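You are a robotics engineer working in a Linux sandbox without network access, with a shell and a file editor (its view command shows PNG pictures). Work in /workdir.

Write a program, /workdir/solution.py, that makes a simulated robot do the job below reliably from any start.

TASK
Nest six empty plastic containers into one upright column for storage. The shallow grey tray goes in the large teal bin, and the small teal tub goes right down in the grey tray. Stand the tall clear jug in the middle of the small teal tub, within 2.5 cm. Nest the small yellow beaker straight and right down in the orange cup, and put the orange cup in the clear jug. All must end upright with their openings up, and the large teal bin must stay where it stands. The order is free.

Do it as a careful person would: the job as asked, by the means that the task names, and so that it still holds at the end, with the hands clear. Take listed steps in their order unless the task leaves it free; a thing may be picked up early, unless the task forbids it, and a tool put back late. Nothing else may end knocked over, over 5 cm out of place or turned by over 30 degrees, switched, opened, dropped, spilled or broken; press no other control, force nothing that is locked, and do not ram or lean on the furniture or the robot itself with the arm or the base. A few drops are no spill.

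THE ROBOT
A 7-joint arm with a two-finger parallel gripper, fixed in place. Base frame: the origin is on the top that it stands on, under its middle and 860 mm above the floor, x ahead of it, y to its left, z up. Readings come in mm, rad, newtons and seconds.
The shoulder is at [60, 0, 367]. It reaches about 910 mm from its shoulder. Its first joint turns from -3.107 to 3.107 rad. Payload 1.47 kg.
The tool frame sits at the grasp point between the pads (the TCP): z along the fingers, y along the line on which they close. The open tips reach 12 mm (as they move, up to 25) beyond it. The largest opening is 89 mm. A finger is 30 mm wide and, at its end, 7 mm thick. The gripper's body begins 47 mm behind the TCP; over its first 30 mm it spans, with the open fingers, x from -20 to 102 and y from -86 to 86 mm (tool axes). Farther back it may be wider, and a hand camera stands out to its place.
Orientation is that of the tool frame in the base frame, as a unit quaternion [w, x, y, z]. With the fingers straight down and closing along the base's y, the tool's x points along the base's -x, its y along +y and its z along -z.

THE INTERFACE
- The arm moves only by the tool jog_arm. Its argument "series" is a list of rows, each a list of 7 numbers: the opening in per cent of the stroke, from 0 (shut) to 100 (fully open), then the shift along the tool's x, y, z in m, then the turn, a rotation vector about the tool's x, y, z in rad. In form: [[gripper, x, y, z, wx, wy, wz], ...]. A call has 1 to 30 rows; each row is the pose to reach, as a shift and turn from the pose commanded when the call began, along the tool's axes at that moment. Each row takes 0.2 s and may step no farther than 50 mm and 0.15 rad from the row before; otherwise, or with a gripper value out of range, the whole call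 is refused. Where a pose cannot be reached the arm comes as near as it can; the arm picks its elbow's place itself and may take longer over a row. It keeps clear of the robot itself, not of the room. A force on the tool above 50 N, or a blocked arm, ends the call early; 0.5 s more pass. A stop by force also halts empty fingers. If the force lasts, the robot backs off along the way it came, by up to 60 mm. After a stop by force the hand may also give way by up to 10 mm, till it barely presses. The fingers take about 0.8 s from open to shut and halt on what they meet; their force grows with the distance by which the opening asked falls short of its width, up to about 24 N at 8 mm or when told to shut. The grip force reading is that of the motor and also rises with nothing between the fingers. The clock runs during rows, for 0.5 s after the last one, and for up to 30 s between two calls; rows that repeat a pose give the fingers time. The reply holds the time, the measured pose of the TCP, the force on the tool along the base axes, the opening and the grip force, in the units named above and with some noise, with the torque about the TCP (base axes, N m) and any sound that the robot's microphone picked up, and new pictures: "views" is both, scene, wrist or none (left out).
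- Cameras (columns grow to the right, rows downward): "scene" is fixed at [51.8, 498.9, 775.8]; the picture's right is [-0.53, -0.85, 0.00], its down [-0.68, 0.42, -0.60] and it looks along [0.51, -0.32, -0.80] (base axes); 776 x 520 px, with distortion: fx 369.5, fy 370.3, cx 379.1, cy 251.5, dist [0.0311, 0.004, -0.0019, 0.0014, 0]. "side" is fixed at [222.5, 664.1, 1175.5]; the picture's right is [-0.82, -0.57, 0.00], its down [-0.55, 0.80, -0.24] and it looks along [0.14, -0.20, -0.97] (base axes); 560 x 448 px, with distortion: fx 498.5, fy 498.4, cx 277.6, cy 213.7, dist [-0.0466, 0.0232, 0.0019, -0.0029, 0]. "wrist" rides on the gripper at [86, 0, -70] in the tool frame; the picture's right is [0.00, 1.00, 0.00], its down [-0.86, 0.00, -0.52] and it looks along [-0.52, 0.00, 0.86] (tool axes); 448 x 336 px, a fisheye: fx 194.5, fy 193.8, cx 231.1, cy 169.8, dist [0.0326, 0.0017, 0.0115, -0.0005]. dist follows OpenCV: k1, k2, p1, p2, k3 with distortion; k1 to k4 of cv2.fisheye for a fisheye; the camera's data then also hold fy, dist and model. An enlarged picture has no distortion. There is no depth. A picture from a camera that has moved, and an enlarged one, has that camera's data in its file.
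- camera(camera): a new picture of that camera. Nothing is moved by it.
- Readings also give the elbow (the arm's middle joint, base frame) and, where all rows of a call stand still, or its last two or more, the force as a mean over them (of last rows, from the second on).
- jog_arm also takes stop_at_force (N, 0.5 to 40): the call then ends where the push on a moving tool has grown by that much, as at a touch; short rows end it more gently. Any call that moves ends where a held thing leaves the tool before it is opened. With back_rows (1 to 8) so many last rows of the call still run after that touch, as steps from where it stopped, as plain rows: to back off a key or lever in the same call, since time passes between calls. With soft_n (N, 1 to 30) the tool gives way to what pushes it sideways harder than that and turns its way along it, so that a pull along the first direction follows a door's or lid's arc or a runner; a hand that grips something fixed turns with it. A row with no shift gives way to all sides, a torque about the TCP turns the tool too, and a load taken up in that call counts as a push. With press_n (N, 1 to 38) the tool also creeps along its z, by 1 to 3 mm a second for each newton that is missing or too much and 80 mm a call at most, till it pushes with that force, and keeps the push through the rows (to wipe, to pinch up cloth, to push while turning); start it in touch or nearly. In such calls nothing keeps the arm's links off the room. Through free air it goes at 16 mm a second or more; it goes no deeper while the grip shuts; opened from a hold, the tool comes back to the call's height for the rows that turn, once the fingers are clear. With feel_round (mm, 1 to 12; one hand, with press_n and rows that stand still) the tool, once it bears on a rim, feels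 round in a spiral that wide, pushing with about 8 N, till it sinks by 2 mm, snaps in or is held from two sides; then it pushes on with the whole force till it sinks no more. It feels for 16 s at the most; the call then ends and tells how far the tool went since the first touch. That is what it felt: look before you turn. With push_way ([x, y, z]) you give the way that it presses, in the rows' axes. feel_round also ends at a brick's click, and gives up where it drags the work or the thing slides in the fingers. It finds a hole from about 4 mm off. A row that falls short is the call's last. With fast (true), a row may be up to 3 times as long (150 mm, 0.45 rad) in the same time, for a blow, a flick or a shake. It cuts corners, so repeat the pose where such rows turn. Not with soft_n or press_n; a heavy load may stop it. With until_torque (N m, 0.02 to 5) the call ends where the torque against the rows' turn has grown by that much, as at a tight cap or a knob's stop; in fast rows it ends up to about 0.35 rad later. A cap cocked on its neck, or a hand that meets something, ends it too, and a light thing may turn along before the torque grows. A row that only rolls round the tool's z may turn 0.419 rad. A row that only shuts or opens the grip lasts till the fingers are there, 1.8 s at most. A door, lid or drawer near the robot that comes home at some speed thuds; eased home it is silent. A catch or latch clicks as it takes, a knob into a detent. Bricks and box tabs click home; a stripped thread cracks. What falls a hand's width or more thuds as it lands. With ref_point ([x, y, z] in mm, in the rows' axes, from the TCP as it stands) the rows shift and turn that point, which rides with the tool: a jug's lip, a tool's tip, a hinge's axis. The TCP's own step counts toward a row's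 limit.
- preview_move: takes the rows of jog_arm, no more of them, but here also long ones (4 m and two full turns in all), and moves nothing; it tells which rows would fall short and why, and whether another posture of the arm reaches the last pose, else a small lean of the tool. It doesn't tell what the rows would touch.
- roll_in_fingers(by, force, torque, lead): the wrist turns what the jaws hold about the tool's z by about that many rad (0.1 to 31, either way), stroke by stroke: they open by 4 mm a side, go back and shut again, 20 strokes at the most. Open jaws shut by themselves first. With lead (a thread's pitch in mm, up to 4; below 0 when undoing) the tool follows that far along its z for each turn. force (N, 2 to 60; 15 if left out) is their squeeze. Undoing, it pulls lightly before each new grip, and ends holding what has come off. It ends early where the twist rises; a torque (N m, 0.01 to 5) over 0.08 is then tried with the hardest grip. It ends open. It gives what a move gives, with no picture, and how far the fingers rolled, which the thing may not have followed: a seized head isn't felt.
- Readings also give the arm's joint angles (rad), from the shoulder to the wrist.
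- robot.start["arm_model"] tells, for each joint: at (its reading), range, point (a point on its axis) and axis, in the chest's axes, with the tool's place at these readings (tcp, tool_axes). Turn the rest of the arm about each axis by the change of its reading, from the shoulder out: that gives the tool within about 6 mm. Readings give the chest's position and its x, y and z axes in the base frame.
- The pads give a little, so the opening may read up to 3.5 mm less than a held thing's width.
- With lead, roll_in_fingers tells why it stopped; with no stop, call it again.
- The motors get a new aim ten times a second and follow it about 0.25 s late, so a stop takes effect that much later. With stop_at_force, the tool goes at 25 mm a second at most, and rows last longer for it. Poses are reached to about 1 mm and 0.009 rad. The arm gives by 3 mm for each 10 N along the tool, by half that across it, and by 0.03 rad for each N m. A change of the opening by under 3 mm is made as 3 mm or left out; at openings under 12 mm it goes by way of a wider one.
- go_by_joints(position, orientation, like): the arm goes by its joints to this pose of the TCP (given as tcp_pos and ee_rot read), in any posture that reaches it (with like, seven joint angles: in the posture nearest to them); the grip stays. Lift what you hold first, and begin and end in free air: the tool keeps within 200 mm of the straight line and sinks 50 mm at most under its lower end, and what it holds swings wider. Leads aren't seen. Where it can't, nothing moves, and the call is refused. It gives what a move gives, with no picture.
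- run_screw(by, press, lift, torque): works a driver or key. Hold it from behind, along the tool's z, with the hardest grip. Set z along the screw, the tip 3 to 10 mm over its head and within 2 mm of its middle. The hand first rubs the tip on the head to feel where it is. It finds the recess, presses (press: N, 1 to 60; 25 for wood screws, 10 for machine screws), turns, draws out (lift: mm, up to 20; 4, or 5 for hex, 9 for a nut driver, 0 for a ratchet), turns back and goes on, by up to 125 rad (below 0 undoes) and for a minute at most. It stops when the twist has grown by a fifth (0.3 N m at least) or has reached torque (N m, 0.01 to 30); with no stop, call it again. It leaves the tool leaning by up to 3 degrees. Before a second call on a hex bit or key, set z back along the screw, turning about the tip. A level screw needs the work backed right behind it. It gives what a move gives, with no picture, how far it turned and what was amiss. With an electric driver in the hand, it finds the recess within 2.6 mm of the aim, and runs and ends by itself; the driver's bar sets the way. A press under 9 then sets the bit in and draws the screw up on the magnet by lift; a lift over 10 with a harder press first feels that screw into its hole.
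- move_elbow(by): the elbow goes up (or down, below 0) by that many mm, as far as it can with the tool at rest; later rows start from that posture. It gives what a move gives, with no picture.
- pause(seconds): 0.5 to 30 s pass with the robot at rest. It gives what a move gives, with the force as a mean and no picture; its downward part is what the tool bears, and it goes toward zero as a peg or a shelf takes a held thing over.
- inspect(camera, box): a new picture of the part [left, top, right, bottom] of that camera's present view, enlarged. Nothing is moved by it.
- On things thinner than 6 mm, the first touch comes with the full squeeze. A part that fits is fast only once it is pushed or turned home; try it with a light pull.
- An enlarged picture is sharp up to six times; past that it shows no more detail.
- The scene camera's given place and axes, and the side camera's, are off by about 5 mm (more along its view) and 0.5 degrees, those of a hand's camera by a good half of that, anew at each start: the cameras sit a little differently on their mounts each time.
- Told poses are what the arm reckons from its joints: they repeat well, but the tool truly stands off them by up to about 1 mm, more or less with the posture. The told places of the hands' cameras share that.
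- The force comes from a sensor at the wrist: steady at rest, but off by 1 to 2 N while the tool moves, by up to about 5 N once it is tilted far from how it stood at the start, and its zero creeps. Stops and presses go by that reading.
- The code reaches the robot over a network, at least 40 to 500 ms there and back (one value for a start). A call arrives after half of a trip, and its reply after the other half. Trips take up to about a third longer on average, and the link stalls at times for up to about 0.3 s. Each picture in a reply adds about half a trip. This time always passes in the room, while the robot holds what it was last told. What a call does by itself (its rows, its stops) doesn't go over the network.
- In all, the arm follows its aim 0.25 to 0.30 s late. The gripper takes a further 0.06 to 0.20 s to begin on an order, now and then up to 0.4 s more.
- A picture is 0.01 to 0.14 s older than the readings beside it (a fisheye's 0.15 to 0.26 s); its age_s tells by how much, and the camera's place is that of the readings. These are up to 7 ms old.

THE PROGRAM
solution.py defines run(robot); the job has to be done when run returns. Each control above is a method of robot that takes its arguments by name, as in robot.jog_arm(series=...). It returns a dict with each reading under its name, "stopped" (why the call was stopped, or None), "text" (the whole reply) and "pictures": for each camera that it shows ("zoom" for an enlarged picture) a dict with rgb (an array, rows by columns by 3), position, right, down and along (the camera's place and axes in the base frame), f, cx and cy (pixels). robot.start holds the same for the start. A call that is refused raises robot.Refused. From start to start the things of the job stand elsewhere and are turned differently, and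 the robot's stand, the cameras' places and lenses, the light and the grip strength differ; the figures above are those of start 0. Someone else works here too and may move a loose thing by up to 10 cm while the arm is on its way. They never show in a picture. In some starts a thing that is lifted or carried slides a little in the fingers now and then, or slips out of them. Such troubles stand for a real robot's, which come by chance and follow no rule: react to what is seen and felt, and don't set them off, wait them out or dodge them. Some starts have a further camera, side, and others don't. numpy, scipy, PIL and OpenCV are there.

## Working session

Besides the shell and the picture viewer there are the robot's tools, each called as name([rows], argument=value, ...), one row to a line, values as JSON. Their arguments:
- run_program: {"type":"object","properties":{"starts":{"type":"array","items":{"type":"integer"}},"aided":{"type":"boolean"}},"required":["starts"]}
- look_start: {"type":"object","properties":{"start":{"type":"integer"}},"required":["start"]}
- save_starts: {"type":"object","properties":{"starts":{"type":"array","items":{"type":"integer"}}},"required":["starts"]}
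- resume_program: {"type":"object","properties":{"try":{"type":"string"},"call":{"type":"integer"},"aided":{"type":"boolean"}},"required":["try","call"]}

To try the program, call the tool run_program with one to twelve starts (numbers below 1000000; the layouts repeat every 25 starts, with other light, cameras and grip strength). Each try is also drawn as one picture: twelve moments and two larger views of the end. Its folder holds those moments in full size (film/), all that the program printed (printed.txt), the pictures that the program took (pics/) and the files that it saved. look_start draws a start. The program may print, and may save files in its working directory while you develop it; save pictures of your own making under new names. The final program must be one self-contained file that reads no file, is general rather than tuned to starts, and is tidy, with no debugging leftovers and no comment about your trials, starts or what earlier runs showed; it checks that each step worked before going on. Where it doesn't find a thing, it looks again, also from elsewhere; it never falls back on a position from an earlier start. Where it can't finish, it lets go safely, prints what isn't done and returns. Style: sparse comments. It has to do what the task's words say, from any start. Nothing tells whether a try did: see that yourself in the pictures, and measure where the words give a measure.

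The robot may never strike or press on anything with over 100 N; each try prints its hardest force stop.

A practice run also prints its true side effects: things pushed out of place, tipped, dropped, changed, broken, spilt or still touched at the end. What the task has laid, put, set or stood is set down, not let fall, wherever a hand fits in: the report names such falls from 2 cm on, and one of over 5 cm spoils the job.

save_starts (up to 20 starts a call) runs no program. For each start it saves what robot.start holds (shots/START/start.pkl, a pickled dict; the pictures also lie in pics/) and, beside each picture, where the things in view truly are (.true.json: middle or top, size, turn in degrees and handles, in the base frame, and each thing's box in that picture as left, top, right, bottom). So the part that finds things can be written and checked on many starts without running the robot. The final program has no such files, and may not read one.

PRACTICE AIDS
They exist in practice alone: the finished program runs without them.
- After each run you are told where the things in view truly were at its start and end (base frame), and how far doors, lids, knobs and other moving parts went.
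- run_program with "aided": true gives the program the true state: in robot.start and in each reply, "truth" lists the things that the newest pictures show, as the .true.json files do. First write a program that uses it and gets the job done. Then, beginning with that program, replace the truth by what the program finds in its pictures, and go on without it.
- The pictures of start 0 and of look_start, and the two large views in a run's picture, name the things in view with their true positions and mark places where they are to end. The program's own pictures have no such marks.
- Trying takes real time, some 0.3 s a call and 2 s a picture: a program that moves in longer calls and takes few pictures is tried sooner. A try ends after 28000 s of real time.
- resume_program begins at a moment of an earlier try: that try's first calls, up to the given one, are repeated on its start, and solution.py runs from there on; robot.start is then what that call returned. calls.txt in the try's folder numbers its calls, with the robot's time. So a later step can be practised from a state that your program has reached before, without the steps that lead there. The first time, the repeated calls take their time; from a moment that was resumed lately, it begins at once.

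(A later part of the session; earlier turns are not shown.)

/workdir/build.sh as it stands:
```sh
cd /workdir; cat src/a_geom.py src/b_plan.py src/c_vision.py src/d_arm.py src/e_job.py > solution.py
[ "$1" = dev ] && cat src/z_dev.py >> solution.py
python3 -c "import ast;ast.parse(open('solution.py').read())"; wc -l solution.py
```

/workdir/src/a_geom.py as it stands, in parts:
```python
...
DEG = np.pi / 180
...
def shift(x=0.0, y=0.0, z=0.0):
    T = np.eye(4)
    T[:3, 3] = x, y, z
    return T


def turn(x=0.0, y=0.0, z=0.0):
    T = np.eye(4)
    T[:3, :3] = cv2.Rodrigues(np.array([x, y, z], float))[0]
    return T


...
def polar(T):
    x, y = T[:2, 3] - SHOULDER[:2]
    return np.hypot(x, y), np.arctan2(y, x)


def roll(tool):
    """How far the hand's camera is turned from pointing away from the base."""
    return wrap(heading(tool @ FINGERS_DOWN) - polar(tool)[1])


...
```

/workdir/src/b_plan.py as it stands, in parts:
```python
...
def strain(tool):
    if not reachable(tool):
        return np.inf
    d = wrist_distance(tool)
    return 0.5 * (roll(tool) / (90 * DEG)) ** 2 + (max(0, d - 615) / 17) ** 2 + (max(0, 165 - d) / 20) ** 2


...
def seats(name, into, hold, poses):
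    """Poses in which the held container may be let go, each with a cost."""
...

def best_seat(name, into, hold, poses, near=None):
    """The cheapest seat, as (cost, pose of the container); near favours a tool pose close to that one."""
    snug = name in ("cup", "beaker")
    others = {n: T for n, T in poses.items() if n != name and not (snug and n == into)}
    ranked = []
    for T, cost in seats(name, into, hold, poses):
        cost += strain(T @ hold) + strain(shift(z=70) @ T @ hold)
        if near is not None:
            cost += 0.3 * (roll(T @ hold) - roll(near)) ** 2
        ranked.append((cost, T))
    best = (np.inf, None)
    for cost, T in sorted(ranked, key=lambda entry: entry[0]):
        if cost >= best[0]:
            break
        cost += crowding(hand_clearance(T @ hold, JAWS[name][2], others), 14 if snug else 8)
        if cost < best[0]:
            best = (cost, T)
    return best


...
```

View /workdir/runs/010_start14/film.png

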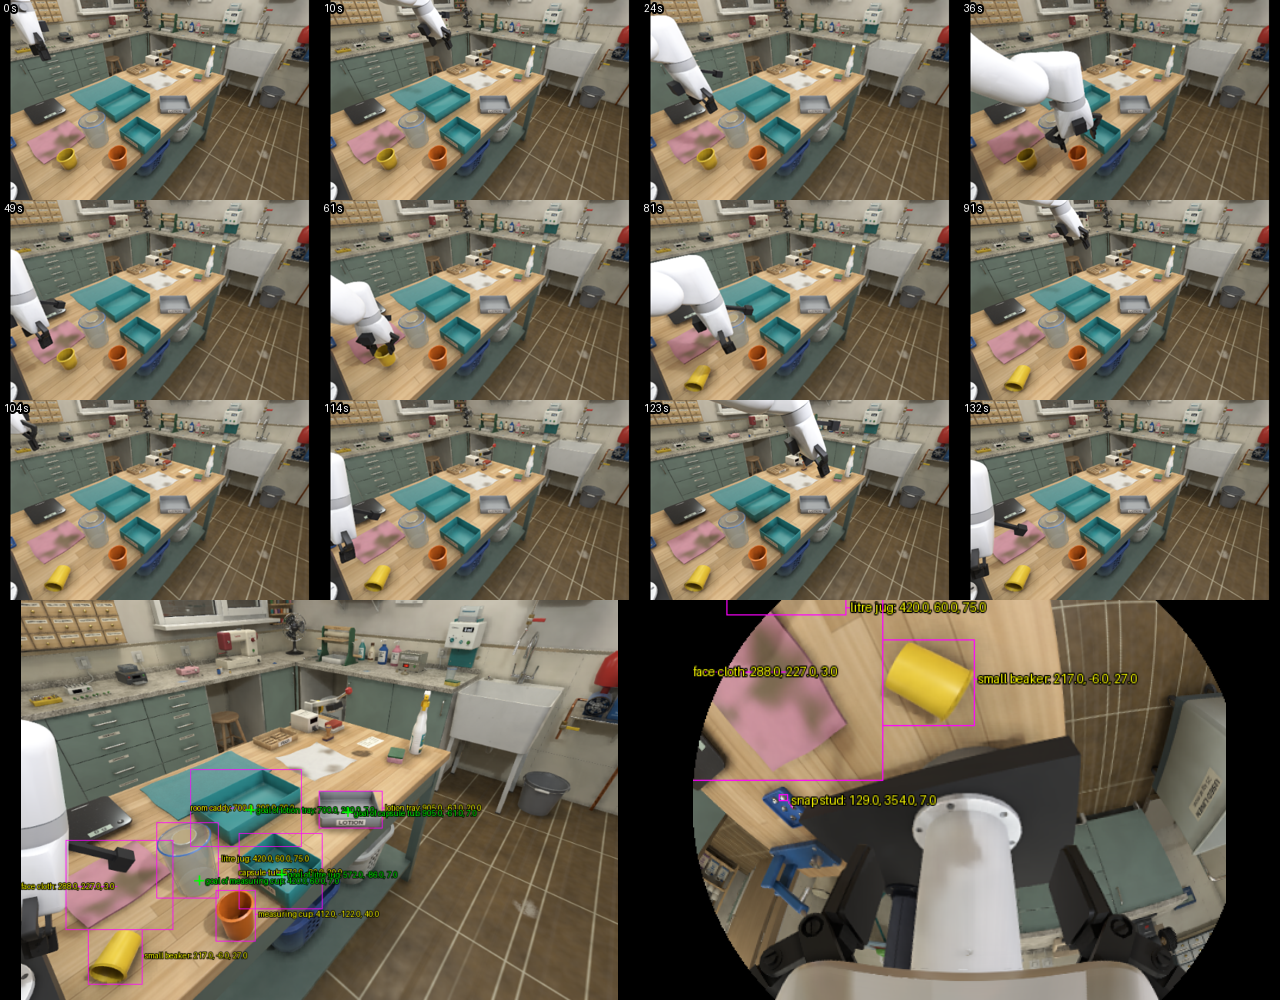

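```bash
cd /workdir && cat runs/010_start14/printed.txt; sed -n 1,20p runs/010_start14/say.txt | cut -c1-200; grep -h "left the tool" runs/*/say.txt runs/*/printed.txt | cut -c1-200; grep -l "left the tool" runs/*/say.txt runs/*/printed.txt
```

```text
Trying again: it slipped out of the fingers.
Stopped: not found upright: beaker.
Not done: the beaker is not seated in the cup.
Not done: the cup is not seated in the jug.
Not done: the tray is not seated in the bin.
Not done: the tub is not seated in the tray.
Not done: the jug is not seated in the tub.
   0 find
  15   fit #4 look bin s0.96 n396 [ 2.1  0.7  5.5  0.   0.  -0.7] [701.1 201.7  35.5] y-0 t0.0  TRUE [700.0, 200.0, 30.0] y180 t0
  18   fit #5 look tray s0.89 n396 [-3.8 -4.3  7.1  0.   0.  -0.3] [905.7 -59.9  27.1] y132 t0.0  TRUE [905.0, -61.0, 20.0] y-48 t0
  22   fit #6 look tub s0.98 n390 [-4.7 -3.6  6.7  0.   0.   1.3] [573.8 -85.5  36.7] y93 t0.0  TRUE [572.0, -86.0, 30.0] y-87 t0
  24   fit #7 look jug s0.99 n276 [ 1.2 -2.5  6.1 -0.   0.  -0. ] [421.2  60.5  81.1] y-0 t0.0  TRUE [420.0, 60.0, 75.0] y180 t0
  27   fit #8 look cup s0.98 n174 [ 2.3 -5.   6.1 -0.   0.  -0. ] [ 413.3 -122.    46.1] y-0 t0.0  TRUE [412.0, -122.0, 40.0] y-177 t0
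  30   fit #9 look beaker s0.97 n150 [ 3.  -2.   5.1  0.  -0.   0. ] [273.   40.   40.1] y0 t0.0  TRUE [271.0, 39.0, 35.0] y-172 t0
  30 calibrate
  32   fit #10 look cup s0.98 n174 [ 0.4  0.1 -0.  -0.   0.  -0. ] [ 413.7 -121.9   46.1] y-0 t0.0  TRUE [412.0, -122.0, 40.0] y-177 t0
  36   fit #11 look cup s0.98 n174 [-1.9  1.  -0.1 -0.   0.  -0. ] [ 411.8 -121.    46. ] y-0 t0.0  TRUE [412.0, -122.0, 40.0] y-177 t0
  43   fit #12 look cup s0.98 n174 [ 0.3 -2.7 -0.5  0.   0.  -0. ] [ 412.1 -123.7   45.5] y-0 t0.0  TRUE [412.0, -122.0, 40.0] y-177 t0
  43   -> (array([ 0.7, -1.8,  5.7]), array([0., 0., 0.]))
  43 nest beaker cup
  47   fit #13 look cup s0.98 n174 [ 0.2  1.1 -5.5  0.   0.  -0. ] [ 412.3 -122.6   40. ] y-0 t0.0  TRUE [412.0, -122.0, 40.0] y-177 t0
  50   fit #14 look beaker s0.97 n150 [-2.8 -1.2 -5.9  0.  -0.   0. ] [270.2  38.8  34.2] y0 t0.0  TRUE [271.0, 39.0, 35.0] y-172 t0
  50 hover beaker cup
  53   fit #15 hover beaker s0.68 n174 [ 0.2 -0.9 -0.2  0.  -0.   0. ] [270.4  37.9  33.9] y-0 t0.0  TRUE [271.0, 39.0, 35.0] y-172 t0
  53   -> grip cost 0.5 roll 35 slant 4/4 wd 158 hold [ 1.  0. 81.]
  53 pick beaker
  61   fit #16 watch_load beaker s0.57 n106 [-0.3 -0.3  0.5 -0.1  0.1  0. ] [271.   38.2  58.4] y45 t0.6  TRUE [272.0, 39.0, 60.0] y-172 t0
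  61    stop: stopped in row 4: the held thing left the tool; the commanded pose is now the measured one [272.1, 39.0, 182.6] [-0.1, 0.2, 0.0] 0.0 
STOP stopped in row 1: the held thing left the tool; the commanded pose is now the measured one
runs/010_start14/say.txt
runs/004_start1/printed.txt
```

```bash
cd /workdir
python3 - <<'E'
import re
p='src/b_plan.py'; s=open(p).read()
s=s.replace("(max(0, d - 615) / 17) ** 2","(max(0, d - 605) / 13) ** 2")
old=s[s.index("def best_seat"):s.index("    best = (np.inf, None)")]
new='''def best_seat(name, into, hold, poses, near=None):
    """The cheapest seat, as (cost, pose of the container).

    Given the tool's present pose as near, seats close to it are favoured and may lean a little for reach.
    """
    snug = name in ("cup", "beaker")
    others = {n: T for n, T in poses.items() if n != name and not (snug and n == into)}
    ranked = []
    for (T, cost), lean in product(seats(name, into, hold, poses), (0,) if snug or near is None else (0, 2, 4)):
        azimuth = polar(T)[1]
        T = T @ turn(*T[:3, :3].T @ [np.sin(azimuth), -np.cos(azimuth), 0] * lean * DEG)
        cost += lean ** 2 + strain(T @ hold) + strain(shift(z=70) @ T @ hold)
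        if near is not None:
            cost += 0.3 * (roll(T @ hold) - roll(near)) ** 2
        ranked.append((cost, T))
'''
s=s.replace(old,new)
open(p,'w').write(s)
E
cat plantest.py; cat t_reach.py
```

```text
import solution as S, pickle, json, glob, time, sys, numpy as np
from solution import *
TRUE={'bin':'room caddy','tray':'lotion tray','tub':'capsule tub','jug':'litre jug','cup':'measuring cup','beaker':'small beaker'}
for s in range(25):
    T={}
    for f in glob.glob(f'shots/{s}/pics/*.true.json'):
        for t in json.load(open(f))['things']: T[t['name']]=t
    poses={n:shift(*T[m]['centre'][:2])@turn(z=T[m]['yaw']*DEG) for n,m in TRUE.items()}
    out='%2d'%s; t0=time.time()
    for name,into in STEPS:
        viewpoint(name,poses[name],poses); viewpoint(into,poses[into],poses)
        g=best_grip(name,into,poses,[])
        if g is None: out+=' NONE '+name; break
        c,Tt=best_seat(name,into,g.hold,poses,g.tool)
        oth={n:P for n,P in poses.items() if n!=name and not holds(name,n,poses)}
        out+=' | %s c%.0f+%.0f sl%.0f/%.0f r%.0f gap%.0f'%(name[:3],g.cost,c,slant(g.tool@FINGERS_DOWN)/DEG,slant(g.hold@FINGERS_DOWN)/DEG,roll(g.tool)/DEG,hand_clearance(g.tool,JAWS[name][0],oth))
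        load=[n for n in poses if holds(name,n,poses)]
        if name in('beaker','cup'): Tt=poses[into]@shift(z=3)
        for n in load: poses[n]=Tt@inv(poses[name])@poses[n]
        poses[name]=Tt
    print(out,'%.1fs'%(time.time()-t0))
from dev import *
L=load(ALL[4]); e=[e for e in L if e['tag']=='look tray'][-1]; poses=dict(e['poses'])
for n in SHAPES: print(n,poses[n][:3,3].round(),'%.0f %.0f'%(polar(poses[n])[0],heading(poses[n])/DEG))
def show(poses):
    t0=time.time(); g=best_grip('tray','bin',poses,[])
    if g is None: return '   none   '
    return 'c%2.0f %2.0f/%2.0f'%(g.cost,slant(g.tool@FINGERS_DOWN)/DEG,slant(g.hold@FINGERS_DOWN)/DEG)
t0=time.time(); print(show(poses),time.time()-t0)
az=polar(poses['tray'])[1]-0.04
for r in (860,880,895,910,925,940):
    out=str(r)
    for yaw in range(0,91,15):
        poses['tray']=shift(60,0,0)@turn(z=az)@shift(r)@turn(z=yaw*DEG); out+=' | '+show(poses)
    print(out,flush=True)
```

```bash
cd /workdir && sed -i 's/viewpoint(name,poses\[name\],poses); viewpoint(into,poses\[into\],poses)/viewpoint(name,poses[name],poses,0); viewpoint(into,poses[into],poses,0)/; s/out+=. | %s c%.0f+%.0f sl%.0f\/%.0f r%.0f gap%.0f.%(name\[:3\],g.cost,c,/out+=" | %s c%.0f+%.0f wd%.0f sl%.0f\/%.0f r%.0f gap%.0f"%(name[:3],g.cost,c,wrist_distance(Tt@g.hold),/' plantest.py && sh build.sh && python3 plantest.py | cut -c1-230
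```

```text
1131 solution.py
 0 | bea c0+0 wd335 sl4/4 r1 gap59 | cup c0+0 wd351 sl3/3 r-6 gap41 | tra c7+8 wd617 sl15/14 r-10 gap21 | tub c1+7 wd574 sl0/0 r-90 gap60 | jug c0+0 wd601 sl5/5 r-2 gap60 3.8s
 1 | bea c0+0 wd337 sl4/4 r-2 gap60 | cup c0+0 wd290 sl3/3 r5 gap15 | tra c2+1 wd530 sl12/7 r110 gap16 | tub c0+4 wd580 sl0/0 r81 gap60 | jug c0+0 wd596 sl3/3 r-1 gap60 2.6s
 2 | bea c0+0 wd333 sl0/0 r-32 gap17 | cup c0+0 wd363 sl3/3 r0 gap60 | tra c5+3 wd477 sl21/21 r2 gap24 | tub c0+4 wd583 sl0/0 r-1 gap60 | jug c0+0 wd598 sl3/3 r6 gap60 4.1s
 3 | bea c1+0 wd276 sl4/4 r-16 gap19 | cup c0+0 wd295 sl3/3 r-3 gap60 | tra c4+4 wd596 sl17/7 r108 gap11 | tub c0+7 wd594 sl0/0 r-90 gap60 | jug c0+1 wd602 sl9/9 r2 gap60 3.7s
 4 | bea c0+0 wd379 sl0/0 r6 gap46 | cup c0+0 wd354 sl3/3 r2 gap42 | tra c6+4 wd577 sl17/7 r110 gap8 | tub c0+5 wd582 sl0/0 r-20 gap38 | jug c0+0 wd600 sl5/5 r-3 gap60 3.8s
 5 | bea c0+0 wd345 sl0/0 r26 gap24 | cup c0+0 wd287 sl3/3 r3 gap22 | tra c8+8 wd548 sl21/21 r5 gap24 | tub c0+7 wd617 sl0/0 r-33 gap17 | jug c1+1 wd609 sl14/14 r7 gap60 5.3s
 6 | bea c7+0 wd275 sl21/21 r-3 gap20 | cup c0+0 wd239 sl3/3 r2 gap60 | tra c7+4 wd611 sl20/0 r-94 gap8 | tub c0+4 wd608 sl0/0 r-62 gap60 | jug c0+0 wd596 sl3/3 r-6 gap60 3.3s
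 7 | bea c1+0 wd280 sl8/8 r-6 gap22 | cup c0+0 wd226 sl3/3 r-6 gap57 | tra c6+1 wd508 sl15/0 r101 gap9 | tub c0+4 wd590 sl0/0 r79 gap60 | jug c0+0 wd589 sl3/3 r3 gap60 2.9s
 8 | bea c0+0 wd383 sl0/0 r-4 gap32 | cup c0+0 wd368 sl3/3 r-2 gap42 | tra c8+5 wd489 sl21/21 r9 gap24 | tub c0+4 wd613 sl0/0 r6 gap60 | jug c0+0 wd597 sl5/5 r7 gap60 4.2s
 9 | bea c0+0 wd374 sl4/4 r-3 gap60 | cup c0+0 wd341 sl3/3 r-1 gap60 | tra c5+2 wd527 sl28/28 r37 gap12 | tub c0+4 wd608 sl0/0 r-27 gap60 | jug c0+0 wd591 sl5/5 r-0 gap60 2.5s
10 | bea c3+0 wd349 sl14/14 r-3 gap38 | cup c0+0 wd225 sl3/3 r-0 gap37 | tra c4+5 wd595 sl22/21 r33 gap17 | tub c0+5 wd604 sl0/0 r30 gap60 | jug c1+0 wd602 sl14/14 r-10 gap60 4.2s
11 | bea c1+0 wd302 sl8/8 r-4 gap30 | cup c0+0 wd350 sl3/3 r4 gap60 | tra c1+2 wd537 sl15/14 r-32 gap21 | tub c0+4 wd590 sl0/0 r7 gap60 | jug c0+0 wd589 sl3/3 r1 gap60 3.0s
12 | bea c0+0 wd287 sl0/0 r-4 gap28 | cup c0+0 wd341 sl3/3 r4 gap60 | tra c7+1 wd530 sl17/7 r104 gap11 | tub c0+4 wd580 sl0/0 r-24 gap60 | jug c0+0 wd596 sl3/3 r-4 gap60 2.6s
13 | bea c0+0 wd266 sl0/0 r-36 gap31 | cup c0+0 wd295 sl3/3 r2 gap60 | tra c5+2 wd586 sl28/28 r-36 gap12 | tub c1+5 wd580 sl0/0 r92 gap60 | jug c0+0 wd596 sl3/3 r-2 gap60 2.7s
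14 | bea c1+0 wd314 sl4/4 r42 gap36 | cup c0+0 wd290 sl3/3 r3 gap30 | tra c4+1 wd485 sl22/21 r44 gap17 | tub c0+4 wd580 sl0/0 r-76 gap60 | jug c0+0 wd596 sl3/3 r-1 gap60 2.6s
15 | bea c0+0 wd387 sl0/0 r-47 gap14 | cup c0+0 wd364 sl3/3 r-6 gap41 | tra c8+5 wd539 sl21/21 r-1 gap24 | tub c1+4 wd559 sl0/0 r94 gap37 | jug c0+0 wd600 sl5/5 r-7 gap60 4.1s
16 | bea c1+0 wd387 sl8/8 r-3 gap49 | cup c0+0 wd303 sl3/3 r0 gap60 | tra c3+3 wd591 sl15/0 r-81 gap13 | tub c0+4 wd603 sl0/0 r26 gap60 | jug c0+0 wd595 sl3/3 r5 gap60 2.8s
17 | bea c0+0 wd329 sl0/0 r4 gap55 | cup c0+0 wd364 sl3/3 r1 gap45 | tra c11+5 wd539 sl21/21 r3 gap9 | tub c0+6 wd559 sl0/0 r6 gap60 | jug c0+0 wd600 sl5/5 r-7 gap60 3.9s
18 | bea c0+0 wd286 sl4/4 r-2 gap27 | cup c0+0 wd291 sl3/3 r-1 gap24 | tra c4+1 wd551 sl17/14 r125 gap14 | tub c0+4 wd580 sl0/0 r11 gap60 | jug c0+0 wd596 sl3/3 r-1 gap60 2.4s
19 | bea c0+0 wd375 sl4/4 r0 gap22 | cup c0+0 wd256 sl3/3 r4 gap60 | tra c2+1 wd488 sl21/21 r20 gap24 | tub c0+4 wd580 sl0/0 r-69 gap60 | jug c0+0 wd596 sl3/3 r3 gap60 2.5s
20 | bea c1+0 wd347 sl8/8 r2 gap43 | cup c0+0 wd341 sl3/3 r-3 gap23 | tra c4+2 wd520 sl22/21 r32 gap17 | tub c0+4 wd601 sl0/0 r34 gap60 | jug c0+0 wd598 sl3/3 r-1 gap60 2.6s
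21 | bea c0+0 wd333 sl0/0 r3 gap16 | cup c0+0 wd315 sl3/3 r-7 gap48 | tra c3+5 wd559 sl21/21 r-7 gap14 | tub c0+6 wd610 sl0/0 r-83 gap60 | jug c1+0 wd600 sl14/14 r7 gap60 4.5s
22 | bea c1+0 wd338 sl8/8 r-4 gap38 | cup c0+0 wd330 sl3/3 r3 gap60 | tra c2+1 wd520 sl5/0 r82 gap11 | tub c0+4 wd590 sl0/0 r-68 gap60 | jug c0+0 wd589 sl3/3 r2 gap60 2.5s
23 | bea c3+0 wd386 sl14/14 r5 gap60 | cup c0+0 wd290 sl3/3 r-1 gap16 | tra c1+1 wd512 sl0/0 r95 gap24 | tub c0+4 wd580 sl0/0 r-71 gap60 | jug c0+0 wd596 sl3/3 r-1 gap60 2.8s
24 | bea c0+0 wd367 sl0/0 r4 gap20 | cup c0+0 wd341 sl3/3 r-3 gap60 | tra c6+5 wd613 sl28/28 r-32 gap12 | tub c0+5 wd550 sl0/0 r-8 gap55 | jug c0+0 wd597 sl3/3 r-1 gap60 2.9s
```

```bash
cd /workdir && sh build.sh dev
```

```text
1190 solution.py
```

run_program(starts=[27,28,32,33,34,35,38,39,25,26,29,30], aided=true)

```text
start 27: the program ran to its end; ended at 269 s after 129 calls; force stops 0; side effects: none; picture: runs/011_start27/film.png
truly, at the start (base frame, mm): lotion tray middle [647.0, 554.0, 20.0], turned -140.0 degrees; room caddy middle [353.0, 636.0, 30.0], turned -135.0 degrees; capsule tub middle [486.0, 400.0, 30.0], turned -144.0 degrees; litre jug middle [257.0, 392.0, 75.0], turned 46.0 degrees; small beaker middle [224.0, 277.0, 35.0], turned 57.0 degrees; measuring cup middle [370.0, 266.0, 40.0], turned 52.0 degrees
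truly, at the end (base frame, mm): lotion tray middle [323.0, 623.0, 24.0], turned -135.0 degrees; room caddy middle [353.0, 636.0, 30.0], turned -135.0 degrees; capsule tub middle [322.0, 623.0, 38.0], turned -135.0 degrees; litre jug middle [323.0, 621.0, 87.0], turned 45.0 degrees; small beaker middle [324.0, 620.0, 55.0], turned 87.0 degrees; measuring cup middle [324.0, 620.0, 56.0], turned 84.0 degrees; open wax tin middle [177.0, 502.0, 7.0], turned -135.0 degrees; face cloth middle [43.0, 365.0, 3.0], its own corners [[31.0, 508.0, 3.0], [-98.0, 358.0, 3.0], [52.0, 228.0, 3.0], [181.0, 378.0, 3.0]], 100% lying open; table scale tare button middle [-35.0, 579.0, 19.0], slid to -0.0 (shut 0.0, open 2.0); hand towel middle [175.0, 841.0, 3.0], its own corners [[220.0, 1098.0, 3.0], [-66.0, 789.0, 3.0], [129.0, 593.0, 3.0], [415.0, 903.0, 3.0]], 100% lying open
truly, parts that move: table scale tare button slides from 0 (shut) to 2 (open) mm: -0 at the start, -0 to -0 on the way, -0 at the end

start 28: the program ran to its end; ended at 288 s after 130 calls; force stops 0; side effects: none; picture: runs/011_start28/film.png
truly, at the start (base frame, mm): lotion tray middle [901.0, -83.0, 20.0], turned 11.0 degrees; room caddy middle [797.0, 201.0, 30.0], turned -176.0 degrees; capsule tub middle [638.0, -14.0, 30.0], turned -1.0 degrees; litre jug middle [429.0, 25.0, 75.0], turned -16.0 degrees; small beaker middle [268.0, -11.0, 35.0], turned 131.0 degrees; measuring cup middle [372.0, -117.0, 40.0], turned 121.0 degrees
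truly, at the end (base frame, mm): lotion tray middle [783.0, 200.0, 24.0], turned 4.0 degrees; room caddy middle [797.0, 201.0, 30.0], turned -176.0 degrees; capsule tub middle [784.0, 199.0, 38.0], turned -176.0 degrees; litre jug middle [783.0, 200.0, 87.0], turned 31.0 degrees; small beaker middle [783.0, 201.0, 55.0], turned -166.0 degrees; measuring cup middle [783.0, 201.0, 56.0], turned -172.0 degrees; open wax tin middle [480.0, 230.0, 7.0], turned 180.0 degrees; hand towel middle [719.0, 470.0, 3.0], its own corners [[932.0, 620.0, 3.0], [511.0, 604.0, 3.0], [511.0, 328.0, 3.0], [932.0, 344.0, 3.0]], 100% lying open
truly, parts that move: table scale tare button slides from 0 (shut) to 2 (open) mm: -0 at the start, -0 to -0 on the way, -0 at the end

start 32: the program ran to its end; ended at 237 s after 129 calls; force stops 0; side effects: none; picture: runs/011_start32/film.png
truly, at the start (base frame, mm): lotion tray middle [587.0, -655.0, 20.0], turned -43.0 degrees; room caddy middle [636.0, -354.0, 30.0], turned 135.0 degrees; capsule tub middle [421.0, -484.0, 30.0], turned 25.0 degrees; litre jug middle [271.0, -214.0, 75.0], turned 173.0 degrees; small beaker middle [113.0, -180.0, 35.0], turned 175.0 degrees; measuring cup middle [156.0, -303.0, 40.0], turned 111.0 degrees
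truly, at the end (base frame, mm): lotion tray middle [640.0, -355.0, 24.0], turned -45.0 degrees; room caddy middle [636.0, -354.0, 30.0], turned 135.0 degrees; capsule tub middle [641.0, -355.0, 38.0], turned -45.0 degrees; litre jug middle [640.0, -358.0, 87.0], turned -171.0 degrees; small beaker middle [641.0, -358.0, 55.0], turned -131.0 degrees; measuring cup middle [641.0, -358.0, 56.0], turned 156.0 degrees; open wax tin middle [502.0, -177.0, 7.0], turned 135.0 degrees; hand towel middle [841.0, -175.0, 3.0], its own corners [[1098.0, -220.0, 3.0], [789.0, 66.0, 3.0], [593.0, -129.0, 3.0], [902.0, -416.0, 3.0]], 100% lying open; table scale tare button middle [579.0, 35.0, 19.0], slid to -0.0 (shut 0.0, open 2.0); face cloth middle [365.0, -43.0, 3.0], its own corners [[508.0, -31.0, 3.0], [358.0, 98.0, 3.0], [228.0, -53.0, 3.0], [378.0, -181.0, 3.0]], 100% lying open
truly, parts that move: table scale tare button slides from 0 (shut) to 2 (open) mm: -0 at the start, -0 to -0 on the way, -0 at the end

start 33: the program ran to its end; ended at 273 s after 134 calls; force stops 0; side effects: none; picture: runs/011_start33/film.png
truly, at the start (base frame, mm): lotion tray middle [649.0, 571.0, 20.0], turned 47.0 degrees; room caddy middle [431.0, 651.0, 30.0], turned -128.0 degrees; capsule tub middle [481.0, 424.0, 30.0], turned -135.0 degrees; litre jug middle [329.0, 353.0, 75.0], turned -129.0 degrees; small beaker middle [235.0, 184.0, 35.0], turned 162.0 degrees; measuring cup middle [431.0, 269.0, 40.0], turned 150.0 degrees
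truly, at the end (base frame, mm): lotion tray middle [426.0, 640.0, 24.0], turned 53.0 degrees; room caddy middle [431.0, 651.0, 30.0], turned -128.0 degrees; capsule tub middle [427.0, 640.0, 38.0], turned 52.0 degrees; litre jug middle [428.0, 640.0, 87.0], turned 179.0 degrees; small beaker middle [425.0, 630.0, 55.0], turned 86.0 degrees; measuring cup middle [425.0, 630.0, 56.0], turned 108.0 degrees; open wax tin middle [212.0, 537.0, 7.0], turned -135.0 degrees
truly, parts that move: table scale tare button slides from 0 (shut) to 2 (open) mm: -0 at the start, -0 to -0 on the way, -0 at the end

start 34: the program ran to its end; ended at 326 s after 158 calls; force stops 0; side effects: none; picture: runs/011_start34/film.png
truly, at the start (base frame, mm): lotion tray middle [915.0, -47.0, 20.0], turned -54.0 degrees; room caddy middle [750.0, 200.0, 30.0], turned 180.0 degrees; capsule tub middle [650.0, -68.0, 30.0], turned -38.0 degrees; litre jug middle [470.0, 60.0, 75.0], turned 180.0 degrees; small beaker middle [274.0, -26.0, 35.0], turned 5.0 degrees; measuring cup middle [476.0, -114.0, 40.0], turned -80.0 degrees
truly, at the end (base frame, mm): lotion tray middle [737.0, 200.0, 24.0], turned 0.0 degrees; room caddy middle [750.0, 200.0, 30.0], turned 180.0 degrees; capsule tub middle [737.0, 200.0, 38.0], turned 0.0 degrees; litre jug middle [738.0, 199.0, 87.0], turned -180.0 degrees; small beaker middle [738.0, 201.0, 55.0], turned 15.0 degrees; measuring cup middle [738.0, 201.0, 56.0], turned -58.0 degrees; open wax tin middle [530.0, 230.0, 7.0], turned 180.0 degrees; hand towel middle [769.0, 470.0, 3.0], its own corners [[982.0, 620.0, 3.0], [561.0, 604.0, 3.0], [561.0, 328.0, 3.0], [982.0, 344.0, 3.0]], 100% lying open; face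 cloth middle [338.0, 227.0, 3.0], its own corners [[431.0, 337.0, 3.0], [234.0, 322.0, 3.0], [248.0, 124.0, 3.0], [445.0, 139.0, 3.0]], 100% lying open; table scale tare button middle [435.0, 434.0, 19.0], slid to -0.0 (shut 0.0, open 2.0)
truly, parts that move: table scale tare button slides from 0 (shut) to 2 (open) mm: -0 at the start, -0 to -0 on the way, -0 at the end
Trying again: the tray has been moved.

start 35: the program ran to its end; ended at 317 s after 160 calls; force stops 0; side effects: none; picture: runs/011_start35/film.png
truly, at the start (base frame, mm): lotion tray middle [898.0, -63.0, 20.0], turned 122.0 degrees; room caddy middle [811.0, 191.0, 30.0], turned -172.0 degrees; capsule tub middle [571.0, -55.0, 30.0], turned -58.0 degrees; litre jug middle [358.0, 43.0, 75.0], turned -127.0 degrees; small beaker middle [219.0, -74.0, 35.0], turned 92.0 degrees; measuring cup middle [395.0, -126.0, 40.0], turned 179.0 degrees; open wax tin middle [480.0, 230.0, 7.0], turned 180.0 degrees; face cloth middle [288.0, 227.0, 3.0], its own corners [[381.0, 337.0, 3.0], [184.0, 322.0, 3.0], [198.0, 124.0, 3.0], [395.0, 139.0, 3.0]], 100% lying open; table scale tare button middle [385.0, 434.0, 19.0], slid to -0.0 (shut 0.0, open 2.0)
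truly, at the end (base frame, mm): lotion tray middle [800.0, 187.0, 24.0], turned -172.0 degrees; room caddy middle [811.0, 191.0, 30.0], turned -172.0 degrees; capsule tub middle [801.0, 186.0, 38.0], turned 8.0 degrees; litre jug middle [801.0, 185.0, 87.0], turned -173.0 degrees; small beaker middle [803.0, 183.0, 55.0], turned 119.0 degrees; measuring cup middle [803.0, 182.0, 56.0], turned 158.0 degrees; open wax tin middle [480.0, 230.0, 7.0], turned 180.0 degrees; hand towel middle [719.0, 470.0, 3.0], its own corners [[932.0, 620.0, 3.0], [511.0, 604.0, 3.0], [511.0, 328.0, 3.0], [932.0, 344.0, 3.0]], 100% lying open
truly, parts that move: table scale tare button slides from 0 (shut) to 2 (open) mm: -0 at the start, -0 to -0 on the way, -0 at the end
Trying again: the beaker has been moved.

start 38: the program ran to its end; ended at 238 s after 129 calls; force stops 0; side effects: none; picture: runs/011_start38/film.png
truly, at the start (base frame, mm): lotion tray middle [914.0, -57.0, 20.0], turned -132.0 degrees; room caddy middle [700.0, 200.0, 30.0], turned -180.0 degrees; capsule tub middle [587.0, -4.0, 30.0], turned 92.0 degrees; litre jug middle [429.0, 45.0, 75.0], turned 87.0 degrees; small beaker middle [287.0, 14.0, 35.0], turned 73.0 degrees; measuring cup middle [383.0, -111.0, 40.0], turned 173.0 degrees
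truly, at the end (base frame, mm): lotion tray middle [701.0, 203.0, 24.0], turned -180.0 degrees; room caddy middle [700.0, 200.0, 30.0], turned -180.0 degrees; capsule tub middle [700.0, 205.0, 38.0], turned 0.0 degrees; litre jug middle [699.0, 209.0, 87.0], turned 103.0 degrees; small beaker middle [699.0, 210.0, 55.0], turned 121.0 degrees; measuring cup middle [699.0, 210.0, 56.0], turned -135.0 degrees; open wax tin middle [480.0, 230.0, 7.0], turned -180.0 degrees; hand towel middle [719.0, 471.0, 3.0], its own corners [[932.0, 621.0, 3.0], [511.0, 604.0, 3.0], [511.0, 328.0, 3.0], [932.0, 344.0, 3.0]], 100% lying open; table scale tare button middle [385.0, 434.0, 19.0], slid to -0.0 (shut 0.0, open 2.0); face cloth middle [288.0, 228.0, 3.0], its own corners [[381.0, 337.0, 3.0], [184.0, 322.0, 3.0], [198.0, 124.0, 3.0], [395.0, 139.0, 3.0]], 100% lying open
truly, parts that move: table scale tare button slides from 0 (shut) to 2 (open) mm: -0 at the start, -0 to -0 on the way, -0 at the end

start 39: the program ran to its end; ended at 176 s after 107 calls; force stops 0; side effects: none; picture: runs/011_start39/film.png
truly, at the start (base frame, mm): lotion tray middle [905.0, -61.0, 20.0], turned -48.0 degrees; room caddy middle [700.0, 200.0, 30.0], turned 180.0 degrees; capsule tub middle [572.0, -86.0, 30.0], turned -87.0 degrees; litre jug middle [420.0, 60.0, 75.0], turned 180.0 degrees; small beaker middle [271.0, 39.0, 35.0], turned -172.0 degrees; measuring cup middle [412.0, -122.0, 40.0], turned -177.0 degrees
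truly, at the end (base frame, mm): lotion tray middle [905.0, -61.0, 20.0], turned -48.0 degrees; room caddy middle [700.0, 200.0, 30.0], turned 180.0 degrees; capsule tub middle [572.0, -86.0, 30.0], turned -87.0 degrees; litre jug middle [420.0, 60.0, 75.0], turned 180.0 degrees; small beaker middle [220.0, 14.0, 35.0], turned -172.0 degrees; measuring cup middle [412.0, -122.0, 40.0], turned -177.0 degrees; face cloth middle [288.0, 227.0, 3.0], its own corners [[381.0, 337.0, 3.0], [184.0, 322.0, 3.0], [198.0, 124.0, 3.0], [395.0, 139.0, 3.0]], 100% lying open; duster middle [-52.0, 188.0, 1.0], its own corners [[48.0, 267.0, 1.0], [-127.0, 289.0, 1.0], [-150.0, 112.0, 1.0], [26.0, 91.0, 1.0]], 100% lying open; open wax tin middle [480.0, 230.0, 7.0], turned 180.0 degrees; snap stud middle [129.0, 354.0, 7.0], turned 3.0 degrees; snap stud middle [99.0, 353.0, 7.0], turned 2.0 degrees; snap stud middle [72.0, 353.0, 7.0], turned 4.0 degrees; stud tray middle [100.0, 370.0, 8.0], turned 0.0 degrees; snap stud middle [129.0, 386.0, 7.0], turned 3.0 degrees; snap stud middle [102.0, 385.0, 7.0], turned 0.0 degrees; snap stud middle [72.0, 386.0, 7.0], turned 1.0 degrees
truly, parts that move: table scale tare button slides from 0 (shut) to 2 (open) mm: -0 at the start, -0 to -0 on the way, -0 at the end
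Trying again: the beaker has been moved.
Trying again: the arm fell short.
Trying again: the arm fell short.
Trying again: the arm fell short.
Trying again: the arm fell short.
Stopped: the beaker could not be put in the cup.
Not done: the beaker is not seated in the cup.
Not done: the cup is not seated in the jug.
Not done: the tray is not seated in the bin.
Not done: the tub is not seated in the tray.
Not done: the jug is not seated in the tub.

start 25: the program ran to its end; ended at 294 s after 140 calls; force stops 0; side effects: none; picture: runs/011_start25/film.png
truly, at the start (base frame, mm): lotion tray middle [652.0, 571.0, 20.0], turned 119.0 degrees; room caddy middle [389.0, 672.0, 30.0], turned -135.0 degrees; capsule tub middle [481.0, 424.0, 30.0], turned -135.0 degrees; litre jug middle [315.0, 339.0, 75.0], turned -121.0 degrees; small beaker middle [240.0, 127.0, 35.0], turned -84.0 degrees; measuring cup middle [384.0, 227.0, 40.0], turned -20.0 degrees; face cloth middle [78.0, 400.0, 3.0], its own corners [[66.0, 543.0, 3.0], [-62.0, 393.0, 3.0], [88.0, 263.0, 3.0], [217.0, 413.0, 3.0]], 100% lying open; open wax tin middle [212.0, 537.0, 7.0], turned -135.0 degrees
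truly, at the end (base frame, mm): lotion tray middle [381.0, 654.0, 24.0], turned 45.0 degrees; room caddy middle [389.0, 672.0, 30.0], turned -135.0 degrees; capsule tub middle [381.0, 656.0, 38.0], turned 45.0 degrees; litre jug middle [375.0, 654.0, 87.0], turned -60.0 degrees; small beaker middle [381.0, 658.0, 55.0], turned -29.0 degrees; measuring cup middle [381.0, 658.0, 56.0], turned 60.0 degrees; open wax tin middle [212.0, 537.0, 7.0], turned -135.0 degrees; face cloth middle [78.0, 400.0, 3.0], its own corners [[66.0, 543.0, 3.0], [-62.0, 393.0, 3.0], [88.0, 263.0, 3.0], [217.0, 413.0, 3.0]], 100% lying open; hand towel middle [211.0, 876.0, 3.0], its own corners [[255.0, 1133.0, 3.0], [-30.0, 824.0, 3.0], [165.0, 628.0, 3.0], [451.0, 938.0, 3.0]], 100% lying open; table scale tare button middle [1.0, 614.0, 19.0], slid to -0.0 (shut 0.0, open 2.0)
truly, parts that move: table scale tare button slides from 0 (shut) to 2 (open) mm: -0 at the start, -0 to -0 on the way, -0 at the end

start 26: the program ran to its end; ended at 268 s after 131 calls; force stops 0; side effects: none; picture: runs/011_start26/film.png
truly, at the start (base frame, mm): lotion tray middle [879.0, -53.0, 20.0], turned -164.0 degrees; room caddy middle [700.0, 200.0, 30.0], turned -180.0 degrees; capsule tub middle [638.0, -20.0, 30.0], turned 78.0 degrees; litre jug middle [420.0, 60.0, 75.0], turned -180.0 degrees; small beaker middle [267.0, -46.0, 35.0], turned 15.0 degrees; measuring cup middle [440.0, -104.0, 40.0], turned 114.0 degrees; open wax tin middle [480.0, 230.0, 7.0], turned -180.0 degrees
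truly, at the end (base frame, mm): lotion tray middle [699.0, 199.0, 24.0], turned 180.0 degrees; room caddy middle [700.0, 200.0, 30.0], turned -180.0 degrees; capsule tub middle [699.0, 199.0, 38.0], turned 0.0 degrees; litre jug middle [700.0, 196.0, 87.0], turned -164.0 degrees; small beaker middle [694.0, 203.0, 55.0], turned 65.0 degrees; measuring cup middle [695.0, 203.0, 56.0], turned 166.0 degrees; open wax tin middle [480.0, 230.0, 7.0], turned -180.0 degrees; hand towel middle [719.0, 471.0, 3.0], its own corners [[932.0, 621.0, 3.0], [511.0, 604.0, 3.0], [511.0, 328.0, 3.0], [932.0, 344.0, 3.0]], 100% lying open; face cloth middle [288.0, 228.0, 3.0], its own corners [[381.0, 337.0, 3.0], [184.0, 322.0, 3.0], [198.0, 124.0, 3.0], [395.0, 139.0, 3.0]], 100% lying open; table scale tare button middle [385.0, 434.0, 19.0], slid to -0.0 (shut 0.0, open 2.0)
truly, parts that move: table scale tare button slides from 0 (shut) to 2 (open) mm: -0 at the start, -0 to -0 on the way, -0 at the end

start 29: the program ran to its end; ended at 412 s after 205 calls; force stops 0; side effects: none; picture: runs/011_start29/film.png
truly, at the start (base frame, mm): lotion tray middle [676.0, 566.0, 20.0], turned -121.0 degrees; room caddy middle [416.0, 658.0, 30.0], turned 44.0 degrees; capsule tub middle [515.0, 412.0, 30.0], turned 119.0 degrees; litre jug middle [320.0, 344.0, 75.0], turned 103.0 degrees; small beaker middle [288.0, 166.0, 35.0], turned 72.0 degrees; measuring cup middle [428.0, 267.0, 40.0], turned -131.0 degrees
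truly, at the end (base frame, mm): lotion tray middle [408.0, 650.0, 24.0], turned -137.0 degrees; room caddy middle [416.0, 658.0, 30.0], turned 44.0 degrees; capsule tub middle [409.0, 650.0, 38.0], turned -137.0 degrees; litre jug middle [406.0, 650.0, 87.0], turned 157.0 degrees; small beaker middle [409.0, 651.0, 55.0], turned 124.0 degrees; measuring cup middle [409.0, 651.0, 56.0], turned -57.0 degrees; open wax tin middle [212.0, 537.0, 7.0], turned -135.0 degrees; hand towel middle [211.0, 877.0, 3.0], its own corners [[255.0, 1133.0, 3.0], [-31.0, 824.0, 3.0], [165.0, 628.0, 3.0], [451.0, 938.0, 3.0]], 100% lying open
truly, parts that move: table scale tare button slides from 0 (shut) to 2 (open) mm: -0 at the start, -0 to -0 on the way, -0 at the end
Trying again: the tray sits badly in the fingers.
Trying again: the tray sits badly in the fingers.
Trying again: the jug sits badly in the fingers.

start 30: the program ran to its end; ended at 237 s after 132 calls; force stops 0; side effects: none; picture: runs/011_start30/film.png
truly, at the start (base frame, mm): lotion tray middle [636.0, 594.0, 20.0], turned -135.0 degrees; room caddy middle [465.0, 697.0, 30.0], turned 46.0 degrees; capsule tub middle [506.0, 418.0, 30.0], turned 107.0 degrees; litre jug middle [238.0, 316.0, 75.0], turned -135.0 degrees; small beaker middle [286.0, 190.0, 35.0], turned -24.0 degrees; measuring cup middle [389.0, 262.0, 40.0], turned -135.0 degrees
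truly, at the end (base frame, mm): lotion tray middle [428.0, 677.0, 24.0], turned -134.0 degrees; room caddy middle [465.0, 697.0, 30.0], turned 46.0 degrees; capsule tub middle [428.0, 677.0, 38.0], turned -133.0 degrees; litre jug middle [430.0, 675.0, 87.0], turned -168.0 degrees; small beaker middle [430.0, 677.0, 55.0], turned -51.0 degrees; measuring cup middle [430.0, 676.0, 56.0], turned -156.0 degrees; open wax tin middle [212.0, 537.0, 7.0], turned -135.0 degrees; hand towel middle [211.0, 877.0, 3.0], its own corners [[255.0, 1133.0, 3.0], [-31.0, 824.0, 3.0], [165.0, 628.0, 3.0], [451.0, 938.0, 3.0]], 100% lying open
truly, parts that move: table scale tare button slides from 0 (shut) to 2 (open) mm: -0 at the start, -0 to -0 on the way, -0 at the end
```

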